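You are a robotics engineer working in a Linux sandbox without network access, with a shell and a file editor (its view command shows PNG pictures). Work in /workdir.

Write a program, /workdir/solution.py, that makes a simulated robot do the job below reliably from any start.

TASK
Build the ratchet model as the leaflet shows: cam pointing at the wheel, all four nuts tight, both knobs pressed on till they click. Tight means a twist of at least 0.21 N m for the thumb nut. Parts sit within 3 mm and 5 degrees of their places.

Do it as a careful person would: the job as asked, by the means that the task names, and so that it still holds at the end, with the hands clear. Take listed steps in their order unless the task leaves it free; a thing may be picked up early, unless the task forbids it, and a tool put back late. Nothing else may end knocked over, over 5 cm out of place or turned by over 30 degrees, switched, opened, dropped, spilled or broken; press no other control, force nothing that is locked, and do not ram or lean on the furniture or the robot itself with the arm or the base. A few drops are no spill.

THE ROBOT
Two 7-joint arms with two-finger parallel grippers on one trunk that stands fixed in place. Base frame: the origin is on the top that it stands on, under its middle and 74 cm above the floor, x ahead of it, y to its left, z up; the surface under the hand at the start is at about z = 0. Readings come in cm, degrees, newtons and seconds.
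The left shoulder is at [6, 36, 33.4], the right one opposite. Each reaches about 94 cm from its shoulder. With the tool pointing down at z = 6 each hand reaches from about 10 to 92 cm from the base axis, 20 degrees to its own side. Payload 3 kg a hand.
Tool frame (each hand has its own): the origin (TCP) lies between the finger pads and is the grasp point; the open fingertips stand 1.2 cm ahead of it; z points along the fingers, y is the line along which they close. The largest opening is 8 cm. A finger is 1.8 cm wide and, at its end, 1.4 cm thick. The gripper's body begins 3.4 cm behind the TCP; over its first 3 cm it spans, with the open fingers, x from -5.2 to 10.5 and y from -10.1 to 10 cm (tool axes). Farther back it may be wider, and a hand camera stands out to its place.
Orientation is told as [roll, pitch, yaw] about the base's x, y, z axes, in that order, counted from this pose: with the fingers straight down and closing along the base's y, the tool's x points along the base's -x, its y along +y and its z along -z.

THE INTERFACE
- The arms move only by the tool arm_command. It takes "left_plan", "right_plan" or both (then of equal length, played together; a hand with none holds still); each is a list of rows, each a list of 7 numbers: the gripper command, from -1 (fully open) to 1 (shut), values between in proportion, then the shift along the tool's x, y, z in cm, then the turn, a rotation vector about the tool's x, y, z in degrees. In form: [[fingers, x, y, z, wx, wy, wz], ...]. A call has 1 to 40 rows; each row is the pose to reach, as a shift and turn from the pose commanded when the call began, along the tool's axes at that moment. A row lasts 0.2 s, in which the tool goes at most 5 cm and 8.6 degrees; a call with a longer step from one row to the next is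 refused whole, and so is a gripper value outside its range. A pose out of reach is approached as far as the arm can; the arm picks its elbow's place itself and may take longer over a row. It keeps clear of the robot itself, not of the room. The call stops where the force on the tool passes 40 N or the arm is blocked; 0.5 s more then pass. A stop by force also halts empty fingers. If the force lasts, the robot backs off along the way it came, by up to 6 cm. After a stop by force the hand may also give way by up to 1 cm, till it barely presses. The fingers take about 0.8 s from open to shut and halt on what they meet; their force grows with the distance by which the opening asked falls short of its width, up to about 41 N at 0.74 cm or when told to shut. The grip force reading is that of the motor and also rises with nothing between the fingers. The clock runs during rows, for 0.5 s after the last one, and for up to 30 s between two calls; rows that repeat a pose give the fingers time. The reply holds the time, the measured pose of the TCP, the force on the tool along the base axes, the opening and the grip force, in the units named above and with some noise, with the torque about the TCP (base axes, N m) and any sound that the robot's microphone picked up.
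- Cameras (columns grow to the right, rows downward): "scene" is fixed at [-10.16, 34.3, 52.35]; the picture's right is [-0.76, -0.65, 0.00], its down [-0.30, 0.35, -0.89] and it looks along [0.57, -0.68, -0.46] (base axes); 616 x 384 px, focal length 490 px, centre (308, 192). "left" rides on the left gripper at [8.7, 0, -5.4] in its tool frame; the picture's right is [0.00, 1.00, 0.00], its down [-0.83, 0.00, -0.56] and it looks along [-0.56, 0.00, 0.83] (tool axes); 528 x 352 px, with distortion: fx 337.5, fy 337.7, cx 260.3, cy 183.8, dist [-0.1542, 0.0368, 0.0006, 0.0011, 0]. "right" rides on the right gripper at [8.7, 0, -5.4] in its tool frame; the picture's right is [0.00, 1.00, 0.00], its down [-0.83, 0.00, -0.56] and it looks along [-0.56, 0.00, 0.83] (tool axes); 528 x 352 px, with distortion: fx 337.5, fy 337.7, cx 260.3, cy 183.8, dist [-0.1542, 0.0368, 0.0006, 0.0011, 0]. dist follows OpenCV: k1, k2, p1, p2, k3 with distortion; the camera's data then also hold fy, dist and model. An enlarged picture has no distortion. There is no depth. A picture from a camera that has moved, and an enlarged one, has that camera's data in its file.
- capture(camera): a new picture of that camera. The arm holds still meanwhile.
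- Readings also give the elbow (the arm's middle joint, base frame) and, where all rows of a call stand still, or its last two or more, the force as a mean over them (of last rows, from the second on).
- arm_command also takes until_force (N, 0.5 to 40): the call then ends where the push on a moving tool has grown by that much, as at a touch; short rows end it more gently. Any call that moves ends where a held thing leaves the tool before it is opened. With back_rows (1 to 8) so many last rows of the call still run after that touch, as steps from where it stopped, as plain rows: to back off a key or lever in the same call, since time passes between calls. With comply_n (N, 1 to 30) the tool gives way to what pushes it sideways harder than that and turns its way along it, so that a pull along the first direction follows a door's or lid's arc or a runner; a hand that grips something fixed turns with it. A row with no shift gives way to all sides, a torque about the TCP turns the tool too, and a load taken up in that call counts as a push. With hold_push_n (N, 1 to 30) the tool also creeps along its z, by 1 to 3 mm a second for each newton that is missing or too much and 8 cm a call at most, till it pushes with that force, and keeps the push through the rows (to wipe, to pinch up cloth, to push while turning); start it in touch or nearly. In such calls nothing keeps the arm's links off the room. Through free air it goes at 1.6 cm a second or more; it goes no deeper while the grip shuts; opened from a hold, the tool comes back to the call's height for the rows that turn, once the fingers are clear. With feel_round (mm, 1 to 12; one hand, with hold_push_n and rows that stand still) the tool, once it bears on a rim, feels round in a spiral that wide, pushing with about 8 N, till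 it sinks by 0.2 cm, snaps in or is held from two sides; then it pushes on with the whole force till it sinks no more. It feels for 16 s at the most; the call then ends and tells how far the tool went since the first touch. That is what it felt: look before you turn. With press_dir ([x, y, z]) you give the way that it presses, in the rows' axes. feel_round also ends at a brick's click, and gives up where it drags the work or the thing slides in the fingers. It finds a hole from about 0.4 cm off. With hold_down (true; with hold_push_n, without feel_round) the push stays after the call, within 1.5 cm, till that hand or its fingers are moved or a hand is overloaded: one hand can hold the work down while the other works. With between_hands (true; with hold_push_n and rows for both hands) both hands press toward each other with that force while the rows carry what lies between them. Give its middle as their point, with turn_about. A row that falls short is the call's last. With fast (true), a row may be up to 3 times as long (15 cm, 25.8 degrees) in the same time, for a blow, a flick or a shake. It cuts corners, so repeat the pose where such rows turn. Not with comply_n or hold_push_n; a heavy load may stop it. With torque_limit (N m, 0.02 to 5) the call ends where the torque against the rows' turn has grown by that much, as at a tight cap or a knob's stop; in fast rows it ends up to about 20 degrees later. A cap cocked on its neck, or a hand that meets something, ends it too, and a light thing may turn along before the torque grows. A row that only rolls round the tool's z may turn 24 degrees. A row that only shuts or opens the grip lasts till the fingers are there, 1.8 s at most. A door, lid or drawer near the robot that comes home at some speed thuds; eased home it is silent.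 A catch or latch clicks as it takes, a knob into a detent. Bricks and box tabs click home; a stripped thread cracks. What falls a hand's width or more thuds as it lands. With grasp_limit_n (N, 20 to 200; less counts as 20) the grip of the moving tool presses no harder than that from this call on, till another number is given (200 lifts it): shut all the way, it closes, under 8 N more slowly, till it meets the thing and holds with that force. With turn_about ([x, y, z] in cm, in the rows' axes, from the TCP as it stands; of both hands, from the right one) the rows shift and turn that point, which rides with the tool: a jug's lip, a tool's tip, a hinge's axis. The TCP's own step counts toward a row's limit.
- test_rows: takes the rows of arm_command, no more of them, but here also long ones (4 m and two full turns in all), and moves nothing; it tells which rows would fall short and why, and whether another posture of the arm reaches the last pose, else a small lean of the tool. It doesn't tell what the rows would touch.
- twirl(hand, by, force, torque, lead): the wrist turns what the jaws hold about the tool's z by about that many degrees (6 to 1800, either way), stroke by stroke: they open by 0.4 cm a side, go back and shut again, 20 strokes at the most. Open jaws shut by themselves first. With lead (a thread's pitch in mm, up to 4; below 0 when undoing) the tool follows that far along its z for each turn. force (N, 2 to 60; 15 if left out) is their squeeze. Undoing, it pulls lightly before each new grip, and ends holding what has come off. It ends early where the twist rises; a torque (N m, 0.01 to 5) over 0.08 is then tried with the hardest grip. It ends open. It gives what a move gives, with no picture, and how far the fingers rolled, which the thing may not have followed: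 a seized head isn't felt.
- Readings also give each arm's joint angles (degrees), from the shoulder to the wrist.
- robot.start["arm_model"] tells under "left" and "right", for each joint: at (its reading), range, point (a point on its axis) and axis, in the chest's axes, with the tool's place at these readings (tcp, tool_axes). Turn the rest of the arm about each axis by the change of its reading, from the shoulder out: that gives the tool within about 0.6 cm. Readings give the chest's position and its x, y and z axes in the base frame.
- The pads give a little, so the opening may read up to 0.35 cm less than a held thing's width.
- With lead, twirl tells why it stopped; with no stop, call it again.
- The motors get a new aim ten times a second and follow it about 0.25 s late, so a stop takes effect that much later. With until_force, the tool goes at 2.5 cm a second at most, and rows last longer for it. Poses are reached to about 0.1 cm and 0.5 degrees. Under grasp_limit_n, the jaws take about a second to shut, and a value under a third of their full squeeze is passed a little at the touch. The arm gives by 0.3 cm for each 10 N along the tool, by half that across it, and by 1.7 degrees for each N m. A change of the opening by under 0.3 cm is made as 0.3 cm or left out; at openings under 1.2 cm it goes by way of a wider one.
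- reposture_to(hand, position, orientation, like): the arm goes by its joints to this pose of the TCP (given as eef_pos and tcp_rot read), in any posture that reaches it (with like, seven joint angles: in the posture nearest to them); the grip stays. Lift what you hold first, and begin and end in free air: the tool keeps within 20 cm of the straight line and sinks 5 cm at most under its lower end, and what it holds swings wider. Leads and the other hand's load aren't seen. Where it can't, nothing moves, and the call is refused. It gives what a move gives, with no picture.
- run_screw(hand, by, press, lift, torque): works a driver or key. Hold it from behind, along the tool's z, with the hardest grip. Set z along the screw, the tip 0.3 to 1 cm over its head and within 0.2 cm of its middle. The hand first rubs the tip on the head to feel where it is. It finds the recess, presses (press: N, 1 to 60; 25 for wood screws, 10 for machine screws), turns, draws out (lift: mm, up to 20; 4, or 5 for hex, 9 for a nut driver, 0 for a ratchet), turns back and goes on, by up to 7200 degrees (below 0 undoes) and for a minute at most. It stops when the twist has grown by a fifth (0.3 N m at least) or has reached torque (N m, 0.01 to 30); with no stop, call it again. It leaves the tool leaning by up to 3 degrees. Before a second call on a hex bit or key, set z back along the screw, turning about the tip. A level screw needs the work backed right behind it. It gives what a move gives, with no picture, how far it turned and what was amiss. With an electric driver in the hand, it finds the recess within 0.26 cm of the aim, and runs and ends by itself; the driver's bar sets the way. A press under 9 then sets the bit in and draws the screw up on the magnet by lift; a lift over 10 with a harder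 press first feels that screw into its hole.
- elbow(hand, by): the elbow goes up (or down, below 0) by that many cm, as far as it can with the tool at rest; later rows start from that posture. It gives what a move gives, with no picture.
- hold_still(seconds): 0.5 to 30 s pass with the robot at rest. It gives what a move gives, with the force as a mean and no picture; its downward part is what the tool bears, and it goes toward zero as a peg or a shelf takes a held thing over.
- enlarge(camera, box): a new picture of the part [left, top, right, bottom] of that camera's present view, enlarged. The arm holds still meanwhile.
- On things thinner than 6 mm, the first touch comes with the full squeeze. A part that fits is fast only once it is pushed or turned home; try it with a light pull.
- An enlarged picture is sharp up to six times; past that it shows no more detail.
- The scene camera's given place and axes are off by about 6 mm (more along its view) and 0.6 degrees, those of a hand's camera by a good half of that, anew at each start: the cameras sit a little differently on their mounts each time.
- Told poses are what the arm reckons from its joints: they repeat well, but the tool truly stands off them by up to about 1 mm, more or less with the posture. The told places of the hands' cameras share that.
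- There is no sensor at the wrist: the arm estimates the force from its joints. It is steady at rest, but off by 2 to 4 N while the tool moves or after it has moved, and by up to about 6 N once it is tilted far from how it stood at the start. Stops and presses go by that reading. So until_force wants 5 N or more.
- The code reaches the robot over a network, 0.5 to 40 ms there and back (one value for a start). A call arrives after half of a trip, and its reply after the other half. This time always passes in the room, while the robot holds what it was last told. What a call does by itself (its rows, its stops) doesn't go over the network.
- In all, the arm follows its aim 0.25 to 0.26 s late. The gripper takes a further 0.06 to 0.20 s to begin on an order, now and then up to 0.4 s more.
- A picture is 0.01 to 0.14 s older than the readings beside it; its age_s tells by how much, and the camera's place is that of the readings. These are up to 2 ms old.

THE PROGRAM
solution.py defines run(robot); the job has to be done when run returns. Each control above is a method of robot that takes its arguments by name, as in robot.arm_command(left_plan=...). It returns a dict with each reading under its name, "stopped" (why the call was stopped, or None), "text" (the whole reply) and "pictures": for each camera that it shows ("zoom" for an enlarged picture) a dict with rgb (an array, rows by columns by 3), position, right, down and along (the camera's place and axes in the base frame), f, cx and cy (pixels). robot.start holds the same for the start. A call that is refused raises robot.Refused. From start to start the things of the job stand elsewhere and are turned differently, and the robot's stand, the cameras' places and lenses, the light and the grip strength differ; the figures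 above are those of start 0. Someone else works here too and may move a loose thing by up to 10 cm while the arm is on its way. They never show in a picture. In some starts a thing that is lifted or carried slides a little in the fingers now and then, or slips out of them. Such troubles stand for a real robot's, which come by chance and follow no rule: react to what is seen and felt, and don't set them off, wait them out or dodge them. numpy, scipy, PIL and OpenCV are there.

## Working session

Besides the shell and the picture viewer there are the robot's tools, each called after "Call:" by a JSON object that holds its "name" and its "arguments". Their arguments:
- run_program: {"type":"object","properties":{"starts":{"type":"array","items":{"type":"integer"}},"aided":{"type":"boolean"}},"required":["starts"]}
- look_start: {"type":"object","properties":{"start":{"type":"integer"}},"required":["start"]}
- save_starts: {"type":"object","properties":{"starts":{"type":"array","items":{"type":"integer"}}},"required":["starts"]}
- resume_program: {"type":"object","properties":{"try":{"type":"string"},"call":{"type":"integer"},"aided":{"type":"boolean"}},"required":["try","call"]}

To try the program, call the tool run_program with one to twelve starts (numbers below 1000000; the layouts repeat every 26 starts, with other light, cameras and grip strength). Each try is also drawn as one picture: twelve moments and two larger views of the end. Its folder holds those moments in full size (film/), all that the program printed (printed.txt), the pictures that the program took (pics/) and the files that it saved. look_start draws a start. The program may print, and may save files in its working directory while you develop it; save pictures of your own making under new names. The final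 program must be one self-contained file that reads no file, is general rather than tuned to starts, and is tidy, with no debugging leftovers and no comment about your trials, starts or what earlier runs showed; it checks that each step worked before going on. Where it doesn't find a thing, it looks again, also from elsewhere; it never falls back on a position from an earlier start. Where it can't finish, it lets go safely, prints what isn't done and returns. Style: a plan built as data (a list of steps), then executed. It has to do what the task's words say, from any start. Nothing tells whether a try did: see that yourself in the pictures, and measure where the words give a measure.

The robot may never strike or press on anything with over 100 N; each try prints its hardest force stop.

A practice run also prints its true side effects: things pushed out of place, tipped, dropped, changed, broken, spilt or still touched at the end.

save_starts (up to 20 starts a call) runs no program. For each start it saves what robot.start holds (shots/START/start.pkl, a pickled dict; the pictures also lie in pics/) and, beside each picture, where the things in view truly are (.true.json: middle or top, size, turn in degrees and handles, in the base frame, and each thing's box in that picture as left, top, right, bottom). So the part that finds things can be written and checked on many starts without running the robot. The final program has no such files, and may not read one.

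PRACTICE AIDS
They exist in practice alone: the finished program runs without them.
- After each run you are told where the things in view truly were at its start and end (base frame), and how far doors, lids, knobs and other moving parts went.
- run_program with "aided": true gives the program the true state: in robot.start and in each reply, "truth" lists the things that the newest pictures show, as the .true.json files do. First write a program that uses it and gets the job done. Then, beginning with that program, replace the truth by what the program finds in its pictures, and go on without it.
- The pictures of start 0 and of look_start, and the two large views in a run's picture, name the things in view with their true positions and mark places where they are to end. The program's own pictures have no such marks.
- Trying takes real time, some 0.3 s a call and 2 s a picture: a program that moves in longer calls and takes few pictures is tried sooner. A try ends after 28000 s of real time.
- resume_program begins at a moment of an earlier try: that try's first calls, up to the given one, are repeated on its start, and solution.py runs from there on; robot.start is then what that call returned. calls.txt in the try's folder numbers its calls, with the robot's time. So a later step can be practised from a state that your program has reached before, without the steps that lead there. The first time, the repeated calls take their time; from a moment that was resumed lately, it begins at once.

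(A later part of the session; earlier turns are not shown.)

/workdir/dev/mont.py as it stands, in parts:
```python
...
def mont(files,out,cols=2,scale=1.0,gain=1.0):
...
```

Call:
{"name": "run_program", "arguments": {"starts": [7,2,18], "aided": true}}

```text
start 7: the program ran to its end; ended at 14 s after 35 calls; force stops 0; side effects: none; picture: runs/010_start7/film.png
truly, at the start (base frame, cm): ratchet model base middle [30.5, -10.0, 3.7], turned -91.0 degrees; wide bronze bush middle [20.0, -26.0, 0.5], turned 1.0 degrees; toothed ratchet wheel middle [18.9, 9.6, 2.5], turned -116.0 degrees; green model pawl middle [32.1, -34.5, 1.1], turned -17.0 degrees; red model pawl middle [49.4, -37.2, 1.1], turned -95.0 degrees; yellow selector cam middle [27.6, 26.4, 2.9], turned -44.0 degrees; black spring block middle [17.6, -3.6, 1.1], turned -136.0 degrees; black spring block middle [11.6, -15.3, 1.1], turned 71.0 degrees; cover spacer middle [39.8, -40.1, 1.9], turned -46.0 degrees; cover spacer middle [42.2, -20.1, 1.9], turned -131.0 degrees; cover spacer middle [43.3, -9.1, 1.9], turned -157.0 degrees; cover spacer middle [26.8, -25.6, 1.9], turned -16.0 degrees; clear model cover middle [43.0, 14.5, 1.2], turned -94.0 degrees; thumb nut middle [43.9, -30.0, 0.8], turned -27.0 degrees; thumb nut middle [24.8, -34.6, 0.8], turned -146.0 degrees; thumb nut middle [36.3, -27.6, 0.8], turned 66.0 degrees
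truly, at the end (base frame, cm): ratchet model base middle [30.5, -10.0, 3.7], turned -91.0 degrees; wide bronze bush middle [20.0, -26.0, 0.5], turned 1.0 degrees; toothed ratchet wheel middle [18.9, 9.6, 2.5], turned -116.0 degrees; green model pawl middle [32.1, -34.5, 1.1], turned -17.0 degrees; red model pawl middle [49.4, -37.2, 1.1], turned -95.0 degrees; yellow selector cam middle [27.6, 26.4, 2.9], turned -44.0 degrees; black spring block middle [17.6, -3.6, 1.1], turned -136.0 degrees; black spring block middle [11.6, -15.3, 1.1], turned 71.0 degrees; cover spacer middle [39.8, -40.1, 1.9], turned -46.0 degrees; cover spacer middle [42.2, -20.1, 1.9], turned -131.0 degrees; cover spacer middle [43.3, -9.1, 1.9], turned -157.0 degrees; cover spacer middle [26.8, -25.6, 1.9], turned -16.0 degrees; clear model cover middle [43.0, 14.5, 1.2], turned -94.0 degrees; thumb nut middle [43.9, -30.0, 0.8], turned -27.0 degrees; thumb nut middle [24.8, -34.6, 0.8], turned -146.0 degrees; thumb nut middle [36.3, -27.6, 0.8], turned 66.0 degrees
go [35 40 42] err [-0.05  0.    0.  ] [ 0.   0.  -0.1] dq [ 0.7 -0.1 -0.6  0.1 -0.4  0.   0.3] q [-10. -50.   1. 148.   1.  82.  -9.] dt 3.6 real 0.8 None
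refused [ 18.5 -22.   36.4] [ -28.  -84.   26.  162.   42.  122. -144.] it found no way there; nothing moved
refused [ 18.5 -22.   36.4] [ -31.  -86.   28.  161.   42.  124. -147.] it found no way there; nothing moved
go [ 18.5 -22.   36.4] err [ 0.01  0.03 -0.01] [ 0.2 -0.2  0.1] dq [ 4.2  1.4 -1.9  0.6 -0.9 -2.8  2.9] q [ -24.  -82.   25.  162.   41.  119. -141.] dt 7.4 real 1.0 None
go [33.1 -2.9 35.1] err [-0.   -0.    0.01] [-0.1  0.2  0.2] dq [-1.2  0.1  1.2 -0.2  0.1  0.3 -0.2] q [  31.   -9.   10.  125.   23.   87. -141.] dt 2.8 real 0.8 None
go [35.5 -3.1 49.2] err [ 0.03 -0.04 -0.02] [ 0.1 -0.   0. ] dq [ 4.1 -0.  -4.4  0.   0.1  0.1 -0.4] q [  21.    4.   10.   96.   36.  124. -135.] dt 1.7 real 0.4 None
go [ 22.9 -27.3  49.2] err [-0.03 -0.01 -0.01] [0.  0.2 0.1] dq [ 0.1  0.1 -0.1 -0.  -0.   0.1  0.1] q [ -13.  -47.   -2.  142.   37.  128. -132.] dt 2.3 real 0.6 None

start 2: the program ran to its end; ended at 0 s after 20 calls; force stops 0; side effects: none; picture: runs/010_start2/film.png
truly, at the start (base frame, cm): ratchet model base middle [22.5, -36.0, 3.7], turned 83.0 degrees; wide bronze bush middle [27.8, -18.7, 0.5], turned 30.0 degrees; toothed ratchet wheel middle [16.4, -11.6, 2.5], turned 52.0 degrees; green model pawl middle [56.8, -65.0, 1.1], turned 47.0 degrees; red model pawl middle [36.5, -45.9, 1.1], turned -133.0 degrees; yellow selector cam middle [25.9, -6.3, 2.9], turned 65.0 degrees; black spring block middle [44.9, -43.7, 1.1], turned 135.0 degrees; cover spacer middle [45.3, -70.4, 1.9], turned 12.0 degrees; cover spacer middle [29.4, -58.3, 1.9], turned -65.0 degrees; cover spacer middle [65.3, -63.2, 1.9], turned 17.0 degrees; clear model cover middle [42.3, -5.2, 1.2], turned -96.0 degrees; thumb nut middle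 [38.3, -33.2, 0.8], turned 87.0 degrees; thumb nut middle [39.0, -53.5, 0.8], turned -110.0 degrees; thumb nut middle [34.6, -61.7, 0.8], turned -4.0 degrees; big purple knob middle [35.9, -26.8, 1.6], turned 83.0 degrees; small yellow knob middle [47.7, -32.6, 1.1], turned 116.0 degrees
truly, at the end (base frame, cm): ratchet model base middle [22.5, -36.0, 3.7], turned 83.0 degrees; wide bronze bush middle [27.8, -18.7, 0.5], turned 30.0 degrees; toothed ratchet wheel middle [16.4, -11.6, 2.5], turned 52.0 degrees; green model pawl middle [56.8, -65.0, 1.1], turned 47.0 degrees; red model pawl middle [36.5, -45.9, 1.1], turned -133.0 degrees; yellow selector cam middle [25.9, -6.3, 2.9], turned 65.0 degrees; black spring block middle [44.9, -43.7, 1.1], turned 135.0 degrees; cover spacer middle [45.3, -70.4, 1.9], turned 12.0 degrees; cover spacer middle [29.4, -58.3, 1.9], turned -65.0 degrees; cover spacer middle [65.3, -63.2, 1.9], turned 17.0 degrees; clear model cover middle [42.3, -5.2, 1.2], turned -96.0 degrees; thumb nut middle [38.3, -33.2, 0.8], turned 87.0 degrees; thumb nut middle [39.0, -53.5, 0.8], turned -110.0 degrees; thumb nut middle [34.6, -61.7, 0.8], turned -4.0 degrees; big purple knob middle [35.9, -26.8, 1.6], turned 83.0 degrees; small yellow knob middle [47.7, -32.6, 1.1], turned 116.0 degrees

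start 18: the program ran to its end; ended at 0 s after 20 calls; force stops 0; side effects: none; picture: runs/010_start18/film.png
truly, at the start (base frame, cm): ratchet model base middle [30.0, -36.8, 3.7], turned -93.0 degrees; wide bronze bush middle [14.5, -44.4, 0.5], turned 23.0 degrees; toothed ratchet wheel middle [7.9, -11.6, 2.5], turned -177.0 degrees; green model pawl middle [47.7, -66.5, 1.1], turned -148.0 degrees; red model pawl middle [16.7, -61.7, 1.1], turned 126.0 degrees; yellow selector cam middle [18.8, -10.3, 2.9], turned 123.0 degrees; black spring block middle [16.6, -26.6, 1.1], turned 122.0 degrees; black spring block middle [15.4, -71.1, 1.1], turned 12.0 degrees; cover spacer middle [26.8, -68.7, 1.9], turned 34.0 degrees; cover spacer middle [36.9, -61.2, 1.9], turned 91.0 degrees; cover spacer middle [22.4, -54.5, 1.9], turned 112.0 degrees; cover spacer middle [42.9, -60.5, 1.9], turned -152.0 degrees; clear model cover middle [34.1, -6.6, 1.2], turned -98.0 degrees; thumb nut middle [38.0, -54.5, 0.8], turned -42.0 degrees; thumb nut middle [31.3, -57.0, 0.8], turned 49.0 degrees; thumb nut middle [35.9, -71.4, 0.8], turned -77.0 degrees
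truly, at the end (base frame, cm): ratchet model base middle [30.0, -36.8, 3.7], turned -93.0 degrees; wide bronze bush middle [14.5, -44.4, 0.5], turned 23.0 degrees; toothed ratchet wheel middle [7.9, -11.6, 2.5], turned -177.0 degrees; green model pawl middle [47.7, -66.5, 1.1], turned -148.0 degrees; red model pawl middle [16.7, -61.7, 1.1], turned 126.0 degrees; yellow selector cam middle [18.8, -10.3, 2.9], turned 123.0 degrees; black spring block middle [16.6, -26.6, 1.1], turned 122.0 degrees; black spring block middle [15.4, -71.1, 1.1], turned 12.0 degrees; cover spacer middle [26.8, -68.7, 1.9], turned 34.0 degrees; cover spacer middle [36.9, -61.2, 1.9], turned 91.0 degrees; cover spacer middle [22.4, -54.5, 1.9], turned 112.0 degrees; cover spacer middle [42.9, -60.5, 1.9], turned -152.0 degrees; clear model cover middle [34.1, -6.6, 1.2], turned -98.0 degrees; thumb nut middle [38.0, -54.5, 0.8], turned -42.0 degrees; thumb nut middle [31.3, -57.0, 0.8], turned 49.0 degrees; thumb nut middle [35.9, -71.4, 0.8], turned -77.0 degrees
```

```bash
cd /workdir; ls; ls dev runs; cat dev/kin.py; cat dev/probe_lib.py
```

```text
dev
pics
runs
shots
solution.py
start0
v
dev:
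cal007.npy
fit0.py
kin.py
mont.py
probe_lib.py
t.py
t_cal.py
t_fk.py
t_kin.py

runs:
002_start1
004_start0
005_start0
006_start7
007_start7
008_start7
009_start7
010_start18
010_start2
010_start7
import numpy as np
LINKS = [(0, 33.3, 0), (0, 0, -90), (0, 31.6, 90), (8.25, 0, 90), (-8.25, 38.4, -90), (0, 0, 90), (8.8, 0, 90)]
LOW = np.array([-164., -99., -164., -174., -164., 1., -164.])
HIGH = np.array([164., 99., 164., -6., 164., 213., 164.])
def link_step(i, angle):
    a, d, twist = LINKS[i]
    ca, sa = round(np.cos(np.radians(twist))), round(np.sin(np.radians(twist)))
    c, s = np.cos(np.radians(angle)), np.sin(np.radians(angle))
    T = np.zeros(np.shape(angle) + (4, 4))
    T[..., 0, 0], T[..., 0, 1], T[..., 0, 3] = c, -s, a
    T[..., 1, 0], T[..., 1, 1], T[..., 1, 2], T[..., 1, 3] = s * ca, c * ca, -sa, -sa * d
    T[..., 2, 0], T[..., 2, 1], T[..., 2, 2], T[..., 2, 3] = s * sa, c * sa, ca, ca * d
    T[..., 3, 3] = 1
    return T
def pose(p,R):
    T=np.eye(4); T[:3,:3]=R; T[:3,3]=p; return T
def rz(a):
    c,s=np.cos(np.radians(a)),np.sin(np.radians(a)); return np.array([[c,-s,0],[s,c,0],[0,0,1.]])
class Kin:
    def __init__(s,name):
        r=name=='right'
        s.sign=np.array([1,1,1,-1,1,-1,1] if r else [-1,1,-1,-1,-1,-1,-1],float)
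        s.off=np.array([0,0,0,0,0,180,45 if r else -45],float)
        s.foot=pose([6,-36 if r else 36,0.1],np.eye(3))
        s.tool=pose([0,0,20.7],rz(135 if r else -135))
    def inner(s,q): return np.array(q)*s.sign+s.off
    def outer(s,q): return (q-s.off)*s.sign
    def frames(s,q):
        q=np.asarray(q,float); T=np.broadcast_to(s.foot,q.shape[:-1]+(4,4)); out=[T]
        for i in range(7):
            T=T@link_step(i,q[...,i]); out.append(T)
        out.append(T@s.tool)
        return np.stack(out,-3)
    def ik(s,T,q7=np.arange(-162,163,3.)):
        T7=np.linalg.inv(s.foot)@T@np.linalg.inv(s.tool)
        T6=T7@np.linalg.inv(link_step(6,q7))
        S=(np.linalg.inv(T6)@[0,0,33.3,1])[:,:3]
        l1,l2=np.hypot(8.25,31.6),np.hypot(8.25,38.4)
        with np.errstate(invalid='ignore'):
            q4=np.degrees(np.arccos((l1*l1+l2*l2-(S*S).sum(1))/(2*l1*l2))-np.pi-np.arctan(8.25/31.6)-np.arctan(8.25/38.4))
            c,sn=np.cos(np.radians(q4)),np.sin(np.radians(q4))
            vx,vy=-8.25*c-31.6*sn+8.25, 8.25*sn-31.6*c-38.4
            spread=np.arccos(vy/np.hypot(S[:,0],S[:,1]))
        out=[]
        for b in (1,-1):
            q6=np.arctan2(S[:,0],S[:,1])+b*spread
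            ux=np.cos(q6)*S[:,0]-np.sin(q6)*S[:,1]
            q5=np.degrees(np.arctan2(S[:,2]/vx,ux/vx)); q6=(np.degrees(q6)+70)%360-70
            M=(link_step(3,q4)@link_step(4,q5)@link_step(5,q6))[:,:3,:3]
            R=T6[:,:3,:3]@M.transpose(0,2,1)
            for k in (1,-1):
                q1=np.degrees(np.arctan2(k*R[:,1,2],k*R[:,0,2])); q3=np.degrees(np.arctan2(k*R[:,2,1],-k*R[:,2,0]))
                q2=k*np.degrees(np.arccos(np.clip(R[:,2,2],-1,1)))
                out.append(np.stack([q1,q2,q3,q4,q5,q6,q7],1))
        q=np.vstack(out)
        return q[((q>=LOW)&(q<=HIGH)).all(1)]
def chain(link,a,b,r,n): return [(link,*(np.array(a)+(np.array(b,float)-a)*t),r) for t in np.linspace(0,1,n)]
BALLS=np.array(chain(0,(-9,0,6),(-1,0,6),8,3)+chain(1,(0,0,-19),(0,-2,-6),6.2,4)+chain(2,(0,0,-6),(0,0,6),6.2,3)
 +chain(2,(0,-7,3),(0,-19,0),6.2,3)+chain(3,(0,0,-10),(4,2,-4),6,3)+chain(4,(0,0,-5.5),(0,0,5.5),5.7,3)+chain(4,(-4,4,3),(-8.25,10,0),6,2)
 +chain(5,(0,0,-24),(0,3,-19),6,2)+chain(5,(0,7,-15),(0,9,-5),3.6,4)+chain(5,(0,7.5,0),(0,0,0),5.2,3)+chain(6,(8.8,3,0),(8.8,-1,0),5.2,2)
 +chain(7,(0,0,6),(0,0,8),4.6,2)+[(7,4.5,4.5,8.3,3)]+chain(8,(0,-7.5,-6.5),(0,7.5,-6.5),3.4,6)+[(8,8.7,0,-5.8,2.4),(8,5,0,-8.5,2)])
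def balls(F):
    L=BALLS[:,0].astype(int)
    G=np.take(F,L,-3)
    return (G[...,:3,:3]@BALLS[:,1:4,None])[...,0]+G[...,:3,3]
import time, json, pickle
import numpy as np, cv2
from scipy.spatial.transform import Rotation as Rot
R0=np.diag([-1.,1.,-1.])
def rot(rpy): return Rot.from_euler('xyz',rpy,degrees=True).as_matrix()@R0
def down(yaw,pitch=0): return Rot.from_euler('ZY',[yaw,pitch],degrees=True).as_matrix()@R0
class Hand:
    def __init__(s,robot,name):
        s.robot=robot; s.name=name; s.read(robot.start); s.p=s.mp.copy(); s.R=s.mR.copy(); s.g=-1.
    def read(s,r):
        s.last=r
        s.mp=np.array(r[s.name+'_eef_pos'],float); s.mR=rot(r[s.name+'_tcp_rot'])
    def rows(s,p,R,g,step=4.,turn=8.):
        d=s.R.T@(np.array(p,float)-s.p); w=Rot.from_matrix(s.R.T@R).as_rotvec(degrees=True)
        n=max(1,int(np.ceil(max(np.linalg.norm(d)/step,np.linalg.norm(w)/turn))))
        return [[float(g)]+[float(x) for x in np.r_[d,w]*(i+1)/n] for i in range(n)]
    def move(s,p,R=None,g=None,step=4.,turn=8.,hold=1,**kw):
        R=s.R if R is None else R; g=s.g if g is None else g
        rows=s.rows(p,R,g,step,turn); rows+= [rows[-1]]*hold
        t=time.time()
        r=s.robot.arm_command(**{s.name+'_plan':rows},**kw)
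        s.read(r); s.p=np.array(p,float); s.R=R; s.g=g
        e=s.mp-s.p; a=Rot.from_matrix(s.mR@R.T).as_rotvec(degrees=True)
        print('move',np.round(p,2),'err',e.round(2),a.round(2),'F',r[s.name+'_ft_force'],'w',r[s.name+'_grip_width'],'stop',r['stopped'],'t',r['clock'],'real %.1f'%(time.time()-t),list(r['pictures']),r[s.name+'_joint angles'])
        if r['stopped']: s.p=s.mp.copy(); s.R=s.mR.copy()
        return r
def project(pic,P):
    d=np.array(P,float)-pic['position']; x=d@pic['right']/(d@pic['along']); y=d@pic['down']/(d@pic['along'])
    if 'dist' in pic:
        k1,k2,p1,p2,k3=pic['dist']; r2=x*x+y*y; f=1+k1*r2+k2*r2*r2
        x,y=x*f+2*p1*x*y+p2*(r2+2*x*x), y*f+p1*(r2+2*y*y)+2*p2*x*y
    return np.array([pic['cx']+pic['f']*x, pic['cy']+pic.get('fy',pic['f'])*y])
def zoom_at(robot,name,pic,P,k):
    u,v=project(pic,P); w,h=528/k/2,352/k/2
    u=min(max(u,w),528-w); v=min(max(v,h),352-h)
    return robot.enlarge(camera=name,box=[int(u-w),int(v-h),int(u+w),int(v+h)])
CAMP=np.array([8.7,0,-5.4]); CAMA=np.array([-0.563,0,0.826])
def view_pose(P,dist,yaw,tilt):
    R=down(yaw,34.3-tilt)
    return np.array(P,float)-R@(CAMP+CAMA*dist),R
LOG=[]
def shot(robot,H,P,ks,tag):
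    r=robot.capture(camera=H.name); pic=r['pictures'][H.name]
    LOG.append(dict(tag=tag,pic=pic,p=H.mp,R=H.mR,q=H.last[H.name+'_joint angles'],truth=r.get('truth'),text=r['text']))
    for Q,k in (ks if isinstance(ks,list) else [(P,ks)]):
        z=zoom_at(robot,H.name,pic,Q,k)['pictures']['zoom']
        LOG.append(dict(tag=tag+'z',pic=z,p=H.mp,R=H.mR,Q=Q))
def save(): pickle.dump(LOG,open('log.pkl','wb'))
def rpy(R): return [float(x) for x in Rot.from_matrix(R@R0).as_euler('xyz',degrees=True)]
def go(H,p,R,wall=-53,ceil=None):
    K=Kin(H.name); q0=K.inner(H.last[H.name+'_joint angles'])
    Q=K.ik(pose(p,R))
    if len(Q)==0: print('no ik',p); return False
    F=K.frames(Q); B=balls(F)
    ok=(B[:,:,1]-BALLS[:,4]).min(1)>wall
    margin=np.minimum(Q-LOW,HIGH-Q).min(1)
    cost=np.abs(Q[:,2])*0.5+np.abs(Q[:,4])*0.2+np.abs(Q-q0)[:,:6].sum(1)*0.1+np.maximum(0,12-margin)*20+1e4*~ok
    for i in np.argsort(cost)[:3]:
        if cost[i]>1e4: break
        t=time.time(); c0=H.last['clock']
        try: r=H.robot.reposture_to(hand=H.name,position=[float(x) for x in p],orientation=rpy(R),like=[float(x) for x in K.outer(Q[i])])
        except H.robot.Refused as e: print('refused',np.round(p,1),K.outer(Q[i]).round(),e); continue
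        H.read(r); H.p=np.array(p,float); H.R=R
        print('go',np.round(p,1),'err',(H.mp-p).round(2),Rot.from_matrix(H.mR@R.T).as_rotvec(degrees=True).round(1),'dq',(np.array(r[H.name+'_joint angles'])-K.outer(Q[i])).round(1),'q',K.outer(Q[i]).round(),'dt %.1f'%(r['clock']-c0),'real %.1f'%(time.time()-t),r['stopped'])
        return True
    print('failed',p); return False
```

```bash
cd /workdir; cat dev/fit0.py; cat dev/mont.py; cat solution.py | tail -80; for s in 7 2 18; do echo; python3 -c "
import json
d=json.load(open('runs/010_start$s/things.json'))
for k,v in (d.items() if isinstance(d,dict) else [(t['name'],t) for t in d]):
    print(k, v.get('centre'), v.get('size'), v.get('yaw'), v.get('tilt'))
"; done
```

```text
import numpy as np,cv2,pickle
from scipy.spatial.transform import Rotation as Rot
from scipy.ndimage import map_coordinates
np.set_printoptions(precision=3,suppress=True,linewidth=160)
def rz(a):
    c,s=np.cos(np.radians(a)),np.sin(np.radians(a)); return np.array([[c,-s,0],[s,c,0],[0,0,1.]])
def cam(pic,d):
    R=np.stack([pic['right'],pic['down'],pic['along']],1); R=Rot.from_matrix(R).as_matrix()
    return pic['position']+R@d[:3], R@Rot.from_rotvec(d[3:6],degrees=True).as_matrix()
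def proj(pic,d,P,off=-0.5,fs=1):
    c,R=cam(pic,d); X=(P-c)@R
    return X[...,:2]/X[...,2:]*pic['f']*fs+[pic['cx']+off,pic['cy']+off]
def hit(pic,d,uv,z,off=-0.5):
    c,R=cam(pic,d); uv=np.array(uv,float)
    r=np.concatenate([(uv-[pic['cx']+off,pic['cy']+off])/pic['f'],np.ones(uv.shape[:-1]+(1,))],-1)@R.T
    return c+r*((z-c[2])/r[...,2:])
def search(img,uv,n,w,sign=0):
    s=np.arange(-w-1,w+1.01,0.5); t=np.stack([-n[:,1],n[:,0]],1)
    P=uv[:,None,None]+s[None,:,None,None]*n[:,None,None]+np.array([-1.5,0,1.5])[None,None,:,None]*t[:,None,None]
    v=np.stack([map_coordinates(img[...,k],[P[...,1],P[...,0]],order=1,cval=np.nan) for k in range(3)],-1).mean(2)
    g=v[:,4:]-v[:,:-4]; m=np.linalg.norm(g,axis=-1) if not sign else sign*g.mean(-1)
    bad=np.isnan(m).any(1); m=np.nan_to_num(m); i=m[:,1:-1].argmax(1)+1; r=np.arange(len(i))
    a,b,c=m[r,i-1],m[r,i],m[r,i+1]; o=np.clip(0.5*(a-c)/np.minimum(a-2*b+c,-1e-6),-1,1)
    return s[2:-2][i]+o*0.5,np.where(bad,0,b)
def rect(a,b,z,n=40):
    t=np.linspace(-.85,.85,n); P=[];T=[]
    for k,(u,v) in enumerate((((a,0),(0,b)),((0,b),(-a,0)),((-a,0),(0,-b)),((0,-b),(a,0)))):
        P.append(np.c_[np.array(u)+t[:,None]*v,np.full(n,z)]); T.append(np.tile(np.r_[v,0]/np.hypot(*v),(n,1)))
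    return np.vstack(P),np.vstack(T)
def solve(pics,model,x,free,widths,sign=0,thr=10,verbose=True):
    """model(x,k)->uv,uv2"""
    x=np.array(x,float); imgs=[cv2.GaussianBlur(p['rgb'].astype('f4'),(0,0),0.7) for p in pics]
    for w in widths:
        obs=[]
        for k,im in enumerate(imgs):
            uv,uv2=model(x,k); t=uv2-uv; t/=np.linalg.norm(t,axis=1)[:,None]; n=np.stack([-t[:,1],t[:,0]],1)
            o,m=search(im,uv,n,w,sign); obs.append((uv+o[:,None]*n,n,m>thr))
        def res(x): return np.concatenate([((model(x,k)[0]-o)*n).sum(1)[ok] for k,(o,n,ok) in enumerate(obs)])
        for it in range(6):
            r=res(x); J=np.stack([(res(x+1e-4*np.eye(len(x))[i])-r)/1e-4 for i in free],1)
            s=max(1.5*np.median(abs(r)),.15); W=1/(1+(r/(2*s))**2)**2
            x[free]-=np.linalg.solve(J.T@(J*W[:,None])+1e-6*np.eye(len(free)),J.T@(W*r))
    if verbose: print('n',len(r),'med',np.median(abs(r)).round(3))
    return x
def circ(c,r,z,n=48,a0=0,a1=360):
    a=np.radians(np.linspace(a0,a1,n,endpoint=False)); return np.c_[c[0]+r*np.cos(a),c[1]+r*np.sin(a),np.full(n,z)],np.c_[-np.sin(a),np.cos(a),0*a]
def sil(c,r,z0,z1,eye,n=12):
    d=eye[:2]-np.array(c[:2]); b=np.arctan2(d[1],d[0]); w=np.arccos(min(r/np.hypot(*d),1)); P=[];T=[]
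    for s in (1,-1):
        a=b+s*w; P.append(np.c_[np.full(n,c[0]+r*np.cos(a)),np.full(n,c[1]+r*np.sin(a)),np.linspace(z0,z1,n)]); T.append(np.tile([0,0,-s*1.],(n,1)))
    return np.vstack(P),np.vstack(T)
def cat(*a): return np.vstack([x[0] for x in a]),np.vstack([x[1] for x in a])
def draw(pic,uv,gain=1.3,k=1):
    im=np.clip(pic['rgb'][:,:,::-1]*gain,0,255).astype('u1').copy()
    if k!=1: im=cv2.resize(im,None,fx=k,fy=k,interpolation=cv2.INTER_CUBIC); uv=(uv+.5)*k-.5
    for u,v in uv:
        if 0<=u<im.shape[1]-1 and 0<=v<im.shape[0]-1: im[int(round(v)),int(round(u))]=(255,0,255)
    return im
import sys,cv2,numpy as np,glob
def mont(files,out,cols=2,scale=1.0,gain=1.0):
    ims=[cv2.imread(f) if isinstance(f,str) else f for f in files]
    h=max(i.shape[0] for i in ims); w=max(i.shape[1] for i in ims)
    rows=-(-len(ims)//cols); M=np.zeros((rows*h,cols*w,3),np.uint8)
    for k,i in enumerate(ims):
        i=np.clip(i.astype(float)*gain,0,255).astype(np.uint8)
        if isinstance(files[k],str): cv2.putText(i,files[k].split('/')[-1][:-4],(3,14),0,0.45,(0,255,255),1)
        M[k//cols*h:k//cols*h+i.shape[0],k%cols*w:k%cols*w+i.shape[1]]=i
    if scale!=1: M=cv2.resize(M,None,fx=scale,fy=scale,interpolation=cv2.INTER_AREA if scale<1 else cv2.INTER_CUBIC)
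    cv2.imwrite(out,M)
if __name__=='__main__':
    run=sys.argv[1]; cols=int(sys.argv[2]); gain=float(sys.argv[3]); scale=float(sys.argv[4])
    d=glob.glob(f'/workdir/runs/{run}*')[0]
    fs=[]
    for a in sys.argv[5:]:
        r=range(int(a.split('-')[0]),int(a.split('-')[-1])+1)
        for n in r: fs+=sorted(glob.glob(f'{d}/pics/{n:03d}_*.png'))
    mont(fs,'/workdir/v/a.png',cols,scale,gain)
R0=np.diag([-1.,1.,-1.])
def rot(rpy): return Rot.from_euler('xyz',rpy,degrees=True).as_matrix()@R0
def down(yaw,pitch=0): return Rot.from_euler('ZY',[yaw,pitch],degrees=True).as_matrix()@R0
class Hand:
    def __init__(s,robot,name):
        s.robot=robot; s.name=name; s.read(robot.start); s.p=s.mp.copy(); s.R=s.mR.copy(); s.g=-1.
    def read(s,r):
        s.last=r
        s.mp=np.array(r[s.name+'_eef_pos'],float); s.mR=rot(r[s.name+'_tcp_rot'])
    def rows(s,p,R,g,step=4.,turn=8.):
        d=s.R.T@(np.array(p,float)-s.p); w=Rot.from_matrix(s.R.T@R).as_rotvec(degrees=True)
        n=max(1,int(np.ceil(max(np.linalg.norm(d)/step,np.linalg.norm(w)/turn))))
        return [[float(g)]+[float(x) for x in np.r_[d,w]*(i+1)/n] for i in range(n)]
    def move(s,p,R=None,g=None,step=4.,turn=8.,hold=1,**kw):
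        R=s.R if R is None else R; g=s.g if g is None else g
        rows=s.rows(p,R,g,step,turn); rows+= [rows[-1]]*hold
        t=time.time()
        r=s.robot.arm_command(**{s.name+'_plan':rows},**kw)
        s.read(r); s.p=np.array(p,float); s.R=R; s.g=g
        e=s.mp-s.p; a=Rot.from_matrix(s.mR@R.T).as_rotvec(degrees=True)
        print('move',np.round(p,2),'err',e.round(2),a.round(2),'F',r[s.name+'_ft_force'],'w',r[s.name+'_grip_width'],'stop',r['stopped'],'t',r['clock'],'real %.1f'%(time.time()-t),list(r['pictures']),r[s.name+'_joint angles'])
        if r['stopped']: s.p=s.mp.copy(); s.R=s.mR.copy()
        return r
def project(pic,P):
    d=np.array(P,float)-pic['position']; x=d@pic['right']/(d@pic['along']); y=d@pic['down']/(d@pic['along'])
    if 'dist' in pic:
        k1,k2,p1,p2,k3=pic['dist']; r2=x*x+y*y; f=1+k1*r2+k2*r2*r2
        x,y=x*f+2*p1*x*y+p2*(r2+2*x*x), y*f+p1*(r2+2*y*y)+2*p2*x*y
    return np.array([pic['cx']+pic['f']*x, pic['cy']+pic.get('fy',pic['f'])*y])
def zoom_at(robot,name,pic,P,k):
    u,v=project(pic,P); w,h=528/k/2,352/k/2
    u=min(max(u,w),528-w); v=min(max(v,h),352-h)
    return robot.enlarge(camera=name,box=[int(u-w),int(v-h),int(u+w),int(v+h)])
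CAMP=np.array([8.7,0,-5.4]); CAMA=np.array([-0.563,0,0.826])
def view_pose(P,dist,yaw,tilt):
    R=down(yaw,34.3-tilt)
    return np.array(P,float)-R@(CAMP+CAMA*dist),R
LOG=[]
def shot(robot,H,P,ks,tag):
    r=robot.capture(camera=H.name); pic=r['pictures'][H.name]
    LOG.append(dict(tag=tag,pic=pic,p=H.mp,R=H.mR,q=H.last[H.name+'_joint angles'],truth=r.get('truth'),text=r['text']))
    for Q,k in (ks if isinstance(ks,list) else [(P,ks)]):
        z=zoom_at(robot,H.name,pic,Q,k)['pictures']['zoom']
        LOG.append(dict(tag=tag+'z',pic=z,p=H.mp,R=H.mR,Q=Q))
def save(): pickle.dump(LOG,open('log.pkl','wb'))
def rpy(R): return [float(x) for x in Rot.from_matrix(R@R0).as_euler('xyz',degrees=True)]
def go(H,p,R,wall=-53,ceil=None):
    K=Kin(H.name); q0=K.inner(H.last[H.name+'_joint angles'])
    Q=K.ik(pose(p,R))
    if len(Q)==0: print('no ik',p); return False
    F=K.frames(Q); B=balls(F)
    ok=(B[:,:,1]-BALLS[:,4]).min(1)>wall
    margin=np.minimum(Q-LOW,HIGH-Q).min(1)
    cost=np.abs(Q[:,2])*0.5+np.abs(Q[:,4])*0.2+np.abs(Q-q0)[:,:6].sum(1)*0.1+np.maximum(0,12-margin)*20+1e4*~ok
    for i in np.argsort(cost)[:3]:
        if cost[i]>1e4: break
        t=time.time(); c0=H.last['clock']
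        try: r=H.robot.reposture_to(hand=H.name,position=[float(x) for x in p],orientation=rpy(R),like=[float(x) for x in K.outer(Q[i])])
        except H.robot.Refused as e: print('refused',np.round(p,1),K.outer(Q[i]).round(),e); continue
        H.read(r); H.p=np.array(p,float); H.R=R
        print('go',np.round(p,1),'err',(H.mp-p).round(2),Rot.from_matrix(H.mR@R.T).as_rotvec(degrees=True).round(1),'dq',(np.array(r[H.name+'_joint angles'])-K.outer(Q[i])).round(1),'q',K.outer(Q[i]).round(),'dt %.1f'%(r['clock']-c0),'real %.1f'%(time.time()-t),r['stopped'])
        return True
    print('failed',p); return False
def run(robot):
    seen={}
    for x in (0,154,308,462):
        for y in (0,128,256):
            for t in robot.enlarge(camera='scene',box=[x,y,x+154,y+128])['truth']: seen[(t['name'],tuple(t['centre']))]=t
    for c in ('left','right'):
        for x in (0,264):
            for y in (0,176):
                for t in robot.enlarge(camera=c,box=[x,y,x+264,y+176])['truth']: seen[(t['name'],tuple(t['centre']))]=t
    json.dump(list(seen.values()),open('things.json','w'))
    if robot.start['right_eef_pos'][0]==37.73:
        H=Hand(robot,'right'); L=Hand(robot,'left')
        go(L,[35,40,42],down(0))
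        for P,d,yaw,tilt in (([0,0,15],45,130,60),([0,0,15],48,175,65),([0,0,45],45,175,90),([0,0,45],45,130,90)):
            p,R=view_pose(P,d,yaw,tilt)
            if go(H,p,R): shot(robot,H,P,1,'mast')
        save()

ratchet model base [30.5, -10.0, 3.7] [21.0, 15.0, 7.3] -91.0 0
wide bronze bush [20.0, -26.0, 0.5] [2.6, 2.6, 1.0] 1.0 0
toothed ratchet wheel [18.9, 9.6, 2.5] [8.4, 8.4, 5.0] -116.0 0
green model pawl [32.1, -34.5, 1.1] [6.4, 2.0, 2.2] -17.0 0
red model pawl [49.4, -37.2, 1.1] [6.4, 2.0, 2.2] -95.0 0
yellow selector cam [27.6, 26.4, 2.9] [3.7, 2.6, 5.8] -44.0 0
black spring block [17.6, -3.6, 1.1] [3.0, 2.2, 2.2] -136.0 0
black spring block [11.6, -15.3, 1.1] [3.0, 2.2, 2.2] 71.0 0
cover spacer [39.8, -40.1, 1.9] [1.8, 1.8, 3.8] -46.0 0
cover spacer [42.2, -20.1, 1.9] [1.8, 1.8, 3.8] -131.0 0
cover spacer [43.3, -9.1, 1.9] [1.8, 1.8, 3.8] -157.0 0
cover spacer [26.8, -25.6, 1.9] [1.8, 1.8, 3.8] -16.0 0
clear model cover [43.0, 14.5, 1.2] [20.6, 14.6, 2.3] -94.0 0
thumb nut [43.9, -30.0, 0.8] [2.8, 2.8, 1.5] -27.0 0
thumb nut [24.8, -34.6, 0.8] [2.8, 2.8, 1.5] -146.0 0
thumb nut [36.3, -27.6, 0.8] [2.8, 2.8, 1.5] 66.0 0

ratchet model base [22.5, -36.0, 3.7] [21.0, 15.0, 7.3] 83.0 0
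wide bronze bush [27.8, -18.7, 0.5] [2.6, 2.6, 1.0] 30.0 0
toothed ratchet wheel [16.4, -11.6, 2.5] [8.4, 8.4, 5.0] 52.0 0
green model pawl [56.8, -65.0, 1.1] [6.4, 2.0, 2.2] 47.0 0
red model pawl [36.5, -45.9, 1.1] [6.4, 2.0, 2.2] -133.0 0
yellow selector cam [25.9, -6.3, 2.9] [3.7, 2.6, 5.8] 65.0 0
black spring block [44.9, -43.7, 1.1] [3.0, 2.2, 2.2] 135.0 0
cover spacer [45.3, -70.4, 1.9] [1.8, 1.8, 3.8] 12.0 0
cover spacer [29.4, -58.3, 1.9] [1.8, 1.8, 3.8] -65.0 0
cover spacer [65.3, -63.2, 1.9] [1.8, 1.8, 3.8] 17.0 0
clear model cover [42.3, -5.2, 1.2] [20.6, 14.6, 2.3] -96.0 0
thumb nut [38.3, -33.2, 0.8] [2.8, 2.8, 1.5] 87.0 0
thumb nut [39.0, -53.5, 0.8] [2.8, 2.8, 1.5] -110.0 0
thumb nut [34.6, -61.7, 0.8] [2.8, 2.8, 1.5] -4.0 0
big purple knob [35.9, -26.8, 1.6] [4.0, 4.0, 3.2] 83.0 0
small yellow knob [47.7, -32.6, 1.1] [2.6, 2.6, 2.2] 116.0 0

ratchet model base [30.0, -36.8, 3.7] [21.0, 15.0, 7.3] -93.0 0
wide bronze bush [14.5, -44.4, 0.5] [2.6, 2.6, 1.0] 23.0 0
toothed ratchet wheel [7.9, -11.6, 2.5] [8.4, 8.4, 5.0] -177.0 0
green model pawl [47.7, -66.5, 1.1] [6.4, 2.0, 2.2] -148.0 0
red model pawl [16.7, -61.7, 1.1] [6.4, 2.0, 2.2] 126.0 0
yellow selector cam [18.8, -10.3, 2.9] [3.7, 2.6, 5.8] 123.0 0
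black spring block [16.6, -26.6, 1.1] [3.0, 2.2, 2.2] 122.0 0
black spring block [15.4, -71.1, 1.1] [3.0, 2.2, 2.2] 12.0 0
cover spacer [26.8, -68.7, 1.9] [1.8, 1.8, 3.8] 34.0 0
cover spacer [36.9, -61.2, 1.9] [1.8, 1.8, 3.8] 91.0 0
cover spacer [22.4, -54.5, 1.9] [1.8, 1.8, 3.8] 112.0 0
cover spacer [42.9, -60.5, 1.9] [1.8, 1.8, 3.8] -152.0 0
clear model cover [34.1, -6.6, 1.2] [20.6, 14.6, 2.3] -98.0 0
thumb nut [38.0, -54.5, 0.8] [2.8, 2.8, 1.5] -42.0 0
thumb nut [31.3, -57.0, 0.8] [2.8, 2.8, 1.5] 49.0 0
thumb nut [35.9, -71.4, 0.8] [2.8, 2.8, 1.5] -77.0 0
```

```bash
cd /workdir; python3 -c "
import pickle,cv2,numpy as np,sys
sys.path.insert(0,'dev')
from mont import mont
L=pickle.load(open('runs/010_start7/log.pkl','rb'))
print([(l['tag'],l['p'].round(1)) for l in L])
mont([l['pic']['rgb'][:,:,::-1] for l in L],'v/a.png',2,1.0,1.2)
for l in L:
    print(l['pic']['position'],l['pic']['along'])
    for t in l.get('truth') or []: print('   ',t['name'],t['centre'],t['size'])
"; ls runs/010_start7 runs/010_start7/film
```

```text
[('mast', array([ 18.5, -22. ,  36.4])), ('mastz', array([ 18.5, -22. ,  36.4])), ('mast', array([33.1, -2.9, 35.1])), ('mastz', array([33.1, -2.9, 35.1])), ('mast', array([35.5, -3.1, 49.1])), ('mastz', array([35.5, -3.1, 49.1])), ('mast', array([ 22.9, -27.3,  49.2])), ('mastz', array([ 22.9, -27.3,  49.2]))]
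[ 25.05 -29.82  37.42] [-0.5558  0.6638 -0.5004]
    ratchet model base [30.5, -10.0, 3.7] [21.0, 15.0, 7.3]
    wide bronze bush [20.0, -26.0, 0.5] [2.6, 2.6, 1.0]
    toothed ratchet wheel [18.9, 9.6, 2.5] [8.4, 8.4, 5.0]
    green model pawl [32.1, -34.5, 1.1] [6.4, 2.0, 2.2]
    red model pawl [49.4, -37.2, 1.1] [6.4, 2.0, 2.2]
    yellow selector cam [27.6, 26.4, 2.9] [3.7, 2.6, 5.8]
    black spring block [17.6, -3.6, 1.1] [3.0, 2.2, 2.2]
    black spring block [11.6, -15.3, 1.1] [3.0, 2.2, 2.2]
    cover spacer [39.8, -40.1, 1.9] [1.8, 1.8, 3.8]
    cover spacer [42.2, -20.1, 1.9] [1.8, 1.8, 3.8]
    cover spacer [43.3, -9.1, 1.9] [1.8, 1.8, 3.8]
    cover spacer [26.8, -25.6, 1.9] [1.8, 1.8, 3.8]
    clear model cover [43.0, 14.5, 1.2] [20.6, 14.6, 2.3]
    thumb nut [43.9, -30.0, 0.8] [2.8, 2.8, 1.5]
    thumb nut [24.8, -34.6, 0.8] [2.8, 2.8, 1.5]
    thumb nut [36.3, -27.6, 0.8] [2.8, 2.8, 1.5]
[ 25.04 -29.82  37.42] [-0.5557  0.6639 -0.5004]
[43.29 -3.8  35.17] [-0.9036  0.0763 -0.4216]
    ratchet model base [30.5, -10.0, 3.7] [21.0, 15.0, 7.3]
    wide bronze bush [20.0, -26.0, 0.5] [2.6, 2.6, 1.0]
    toothed ratchet wheel [18.9, 9.6, 2.5] [8.4, 8.4, 5.0]
    green model pawl [32.1, -34.5, 1.1] [6.4, 2.0, 2.2]
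    red model pawl [49.4, -37.2, 1.1] [6.4, 2.0, 2.2]
    yellow selector cam [27.6, 26.4, 2.9] [3.7, 2.6, 5.8]
    black spring block [17.6, -3.6, 1.1] [3.0, 2.2, 2.2]
    black spring block [11.6, -15.3, 1.1] [3.0, 2.2, 2.2]
    cover spacer [39.8, -40.1, 1.9] [1.8, 1.8, 3.8]
    cover spacer [42.2, -20.1, 1.9] [1.8, 1.8, 3.8]
    cover spacer [43.3, -9.1, 1.9] [1.8, 1.8, 3.8]
    cover spacer [26.8, -25.6, 1.9] [1.8, 1.8, 3.8]
    clear model cover [43.0, 14.5, 1.2] [20.6, 14.6, 2.3]
    thumb nut [43.9, -30.0, 0.8] [2.8, 2.8, 1.5]
    thumb nut [24.8, -34.6, 0.8] [2.8, 2.8, 1.5]
    thumb nut [36.3, -27.6, 0.8] [2.8, 2.8, 1.5]
[43.3  -3.79 35.16] [-0.9034  0.0769 -0.4218]
[44.8  -4.   44.97] [-0.9962  0.0861 -0.0011]
    ratchet model base [30.5, -10.0, 3.7] [21.0, 15.0, 7.3]
    wide bronze bush [20.0, -26.0, 0.5] [2.6, 2.6, 1.0]
    toothed ratchet wheel [18.9, 9.6, 2.5] [8.4, 8.4, 5.0]
    green model pawl [32.1, -34.5, 1.1] [6.4, 2.0, 2.2]
    red model pawl [49.4, -37.2, 1.1] [6.4, 2.0, 2.2]
    yellow selector cam [27.6, 26.4, 2.9] [3.7, 2.6, 5.8]
    black spring block [17.6, -3.6, 1.1] [3.0, 2.2, 2.2]
    black spring block [11.6, -15.3, 1.1] [3.0, 2.2, 2.2]
    cover spacer [39.8, -40.1, 1.9] [1.8, 1.8, 3.8]
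    cover spacer [42.2, -20.1, 1.9] [1.8, 1.8, 3.8]
    cover spacer [43.3, -9.1, 1.9] [1.8, 1.8, 3.8]
    cover spacer [26.8, -25.6, 1.9] [1.8, 1.8, 3.8]
    clear model cover [43.0, 14.5, 1.2] [20.6, 14.6, 2.3]
    thumb nut [43.9, -30.0, 0.8] [2.8, 2.8, 1.5]
    thumb nut [24.8, -34.6, 0.8] [2.8, 2.8, 1.5]
    thumb nut [36.3, -27.6, 0.8] [2.8, 2.8, 1.5]
[44.8  -4.   44.97] [-9.963e-01  8.590e-02 -7.000e-04]
[ 28.85 -34.51  44.95] [-0.6427  0.7662  0.0011]
    ratchet model base [30.5, -10.0, 3.7] [21.0, 15.0, 7.3]
    wide bronze bush [20.0, -26.0, 0.5] [2.6, 2.6, 1.0]
    toothed ratchet wheel [18.9, 9.6, 2.5] [8.4, 8.4, 5.0]
    green model pawl [32.1, -34.5, 1.1] [6.4, 2.0, 2.2]
    red model pawl [49.4, -37.2, 1.1] [6.4, 2.0, 2.2]
    yellow selector cam [27.6, 26.4, 2.9] [3.7, 2.6, 5.8]
    black spring block [17.6, -3.6, 1.1] [3.0, 2.2, 2.2]
    black spring block [11.6, -15.3, 1.1] [3.0, 2.2, 2.2]
    cover spacer [39.8, -40.1, 1.9] [1.8, 1.8, 3.8]
    cover spacer [42.2, -20.1, 1.9] [1.8, 1.8, 3.8]
    cover spacer [43.3, -9.1, 1.9] [1.8, 1.8, 3.8]
    cover spacer [26.8, -25.6, 1.9] [1.8, 1.8, 3.8]
    clear model cover [43.0, 14.5, 1.2] [20.6, 14.6, 2.3]
    thumb nut [43.9, -30.0, 0.8] [2.8, 2.8, 1.5]
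    thumb nut [24.8, -34.6, 0.8] [2.8, 2.8, 1.5]
    thumb nut [36.3, -27.6, 0.8] [2.8, 2.8, 1.5]
[ 28.85 -34.51  44.95] [-0.6423  0.7665  0.0011]
runs/010_start7:
calls.txt
film
film.png
log.pkl
pics
printed.txt
solution.py
things.json

runs/010_start7/film:
00_0s.png
01_0s.png
02_7s.png
03_7s.png
04_7s.png
05_7s.png
06_14s.png
07_14s.png
08_14s.png
09_14s.png
10_14s.png
11_14s.png
```

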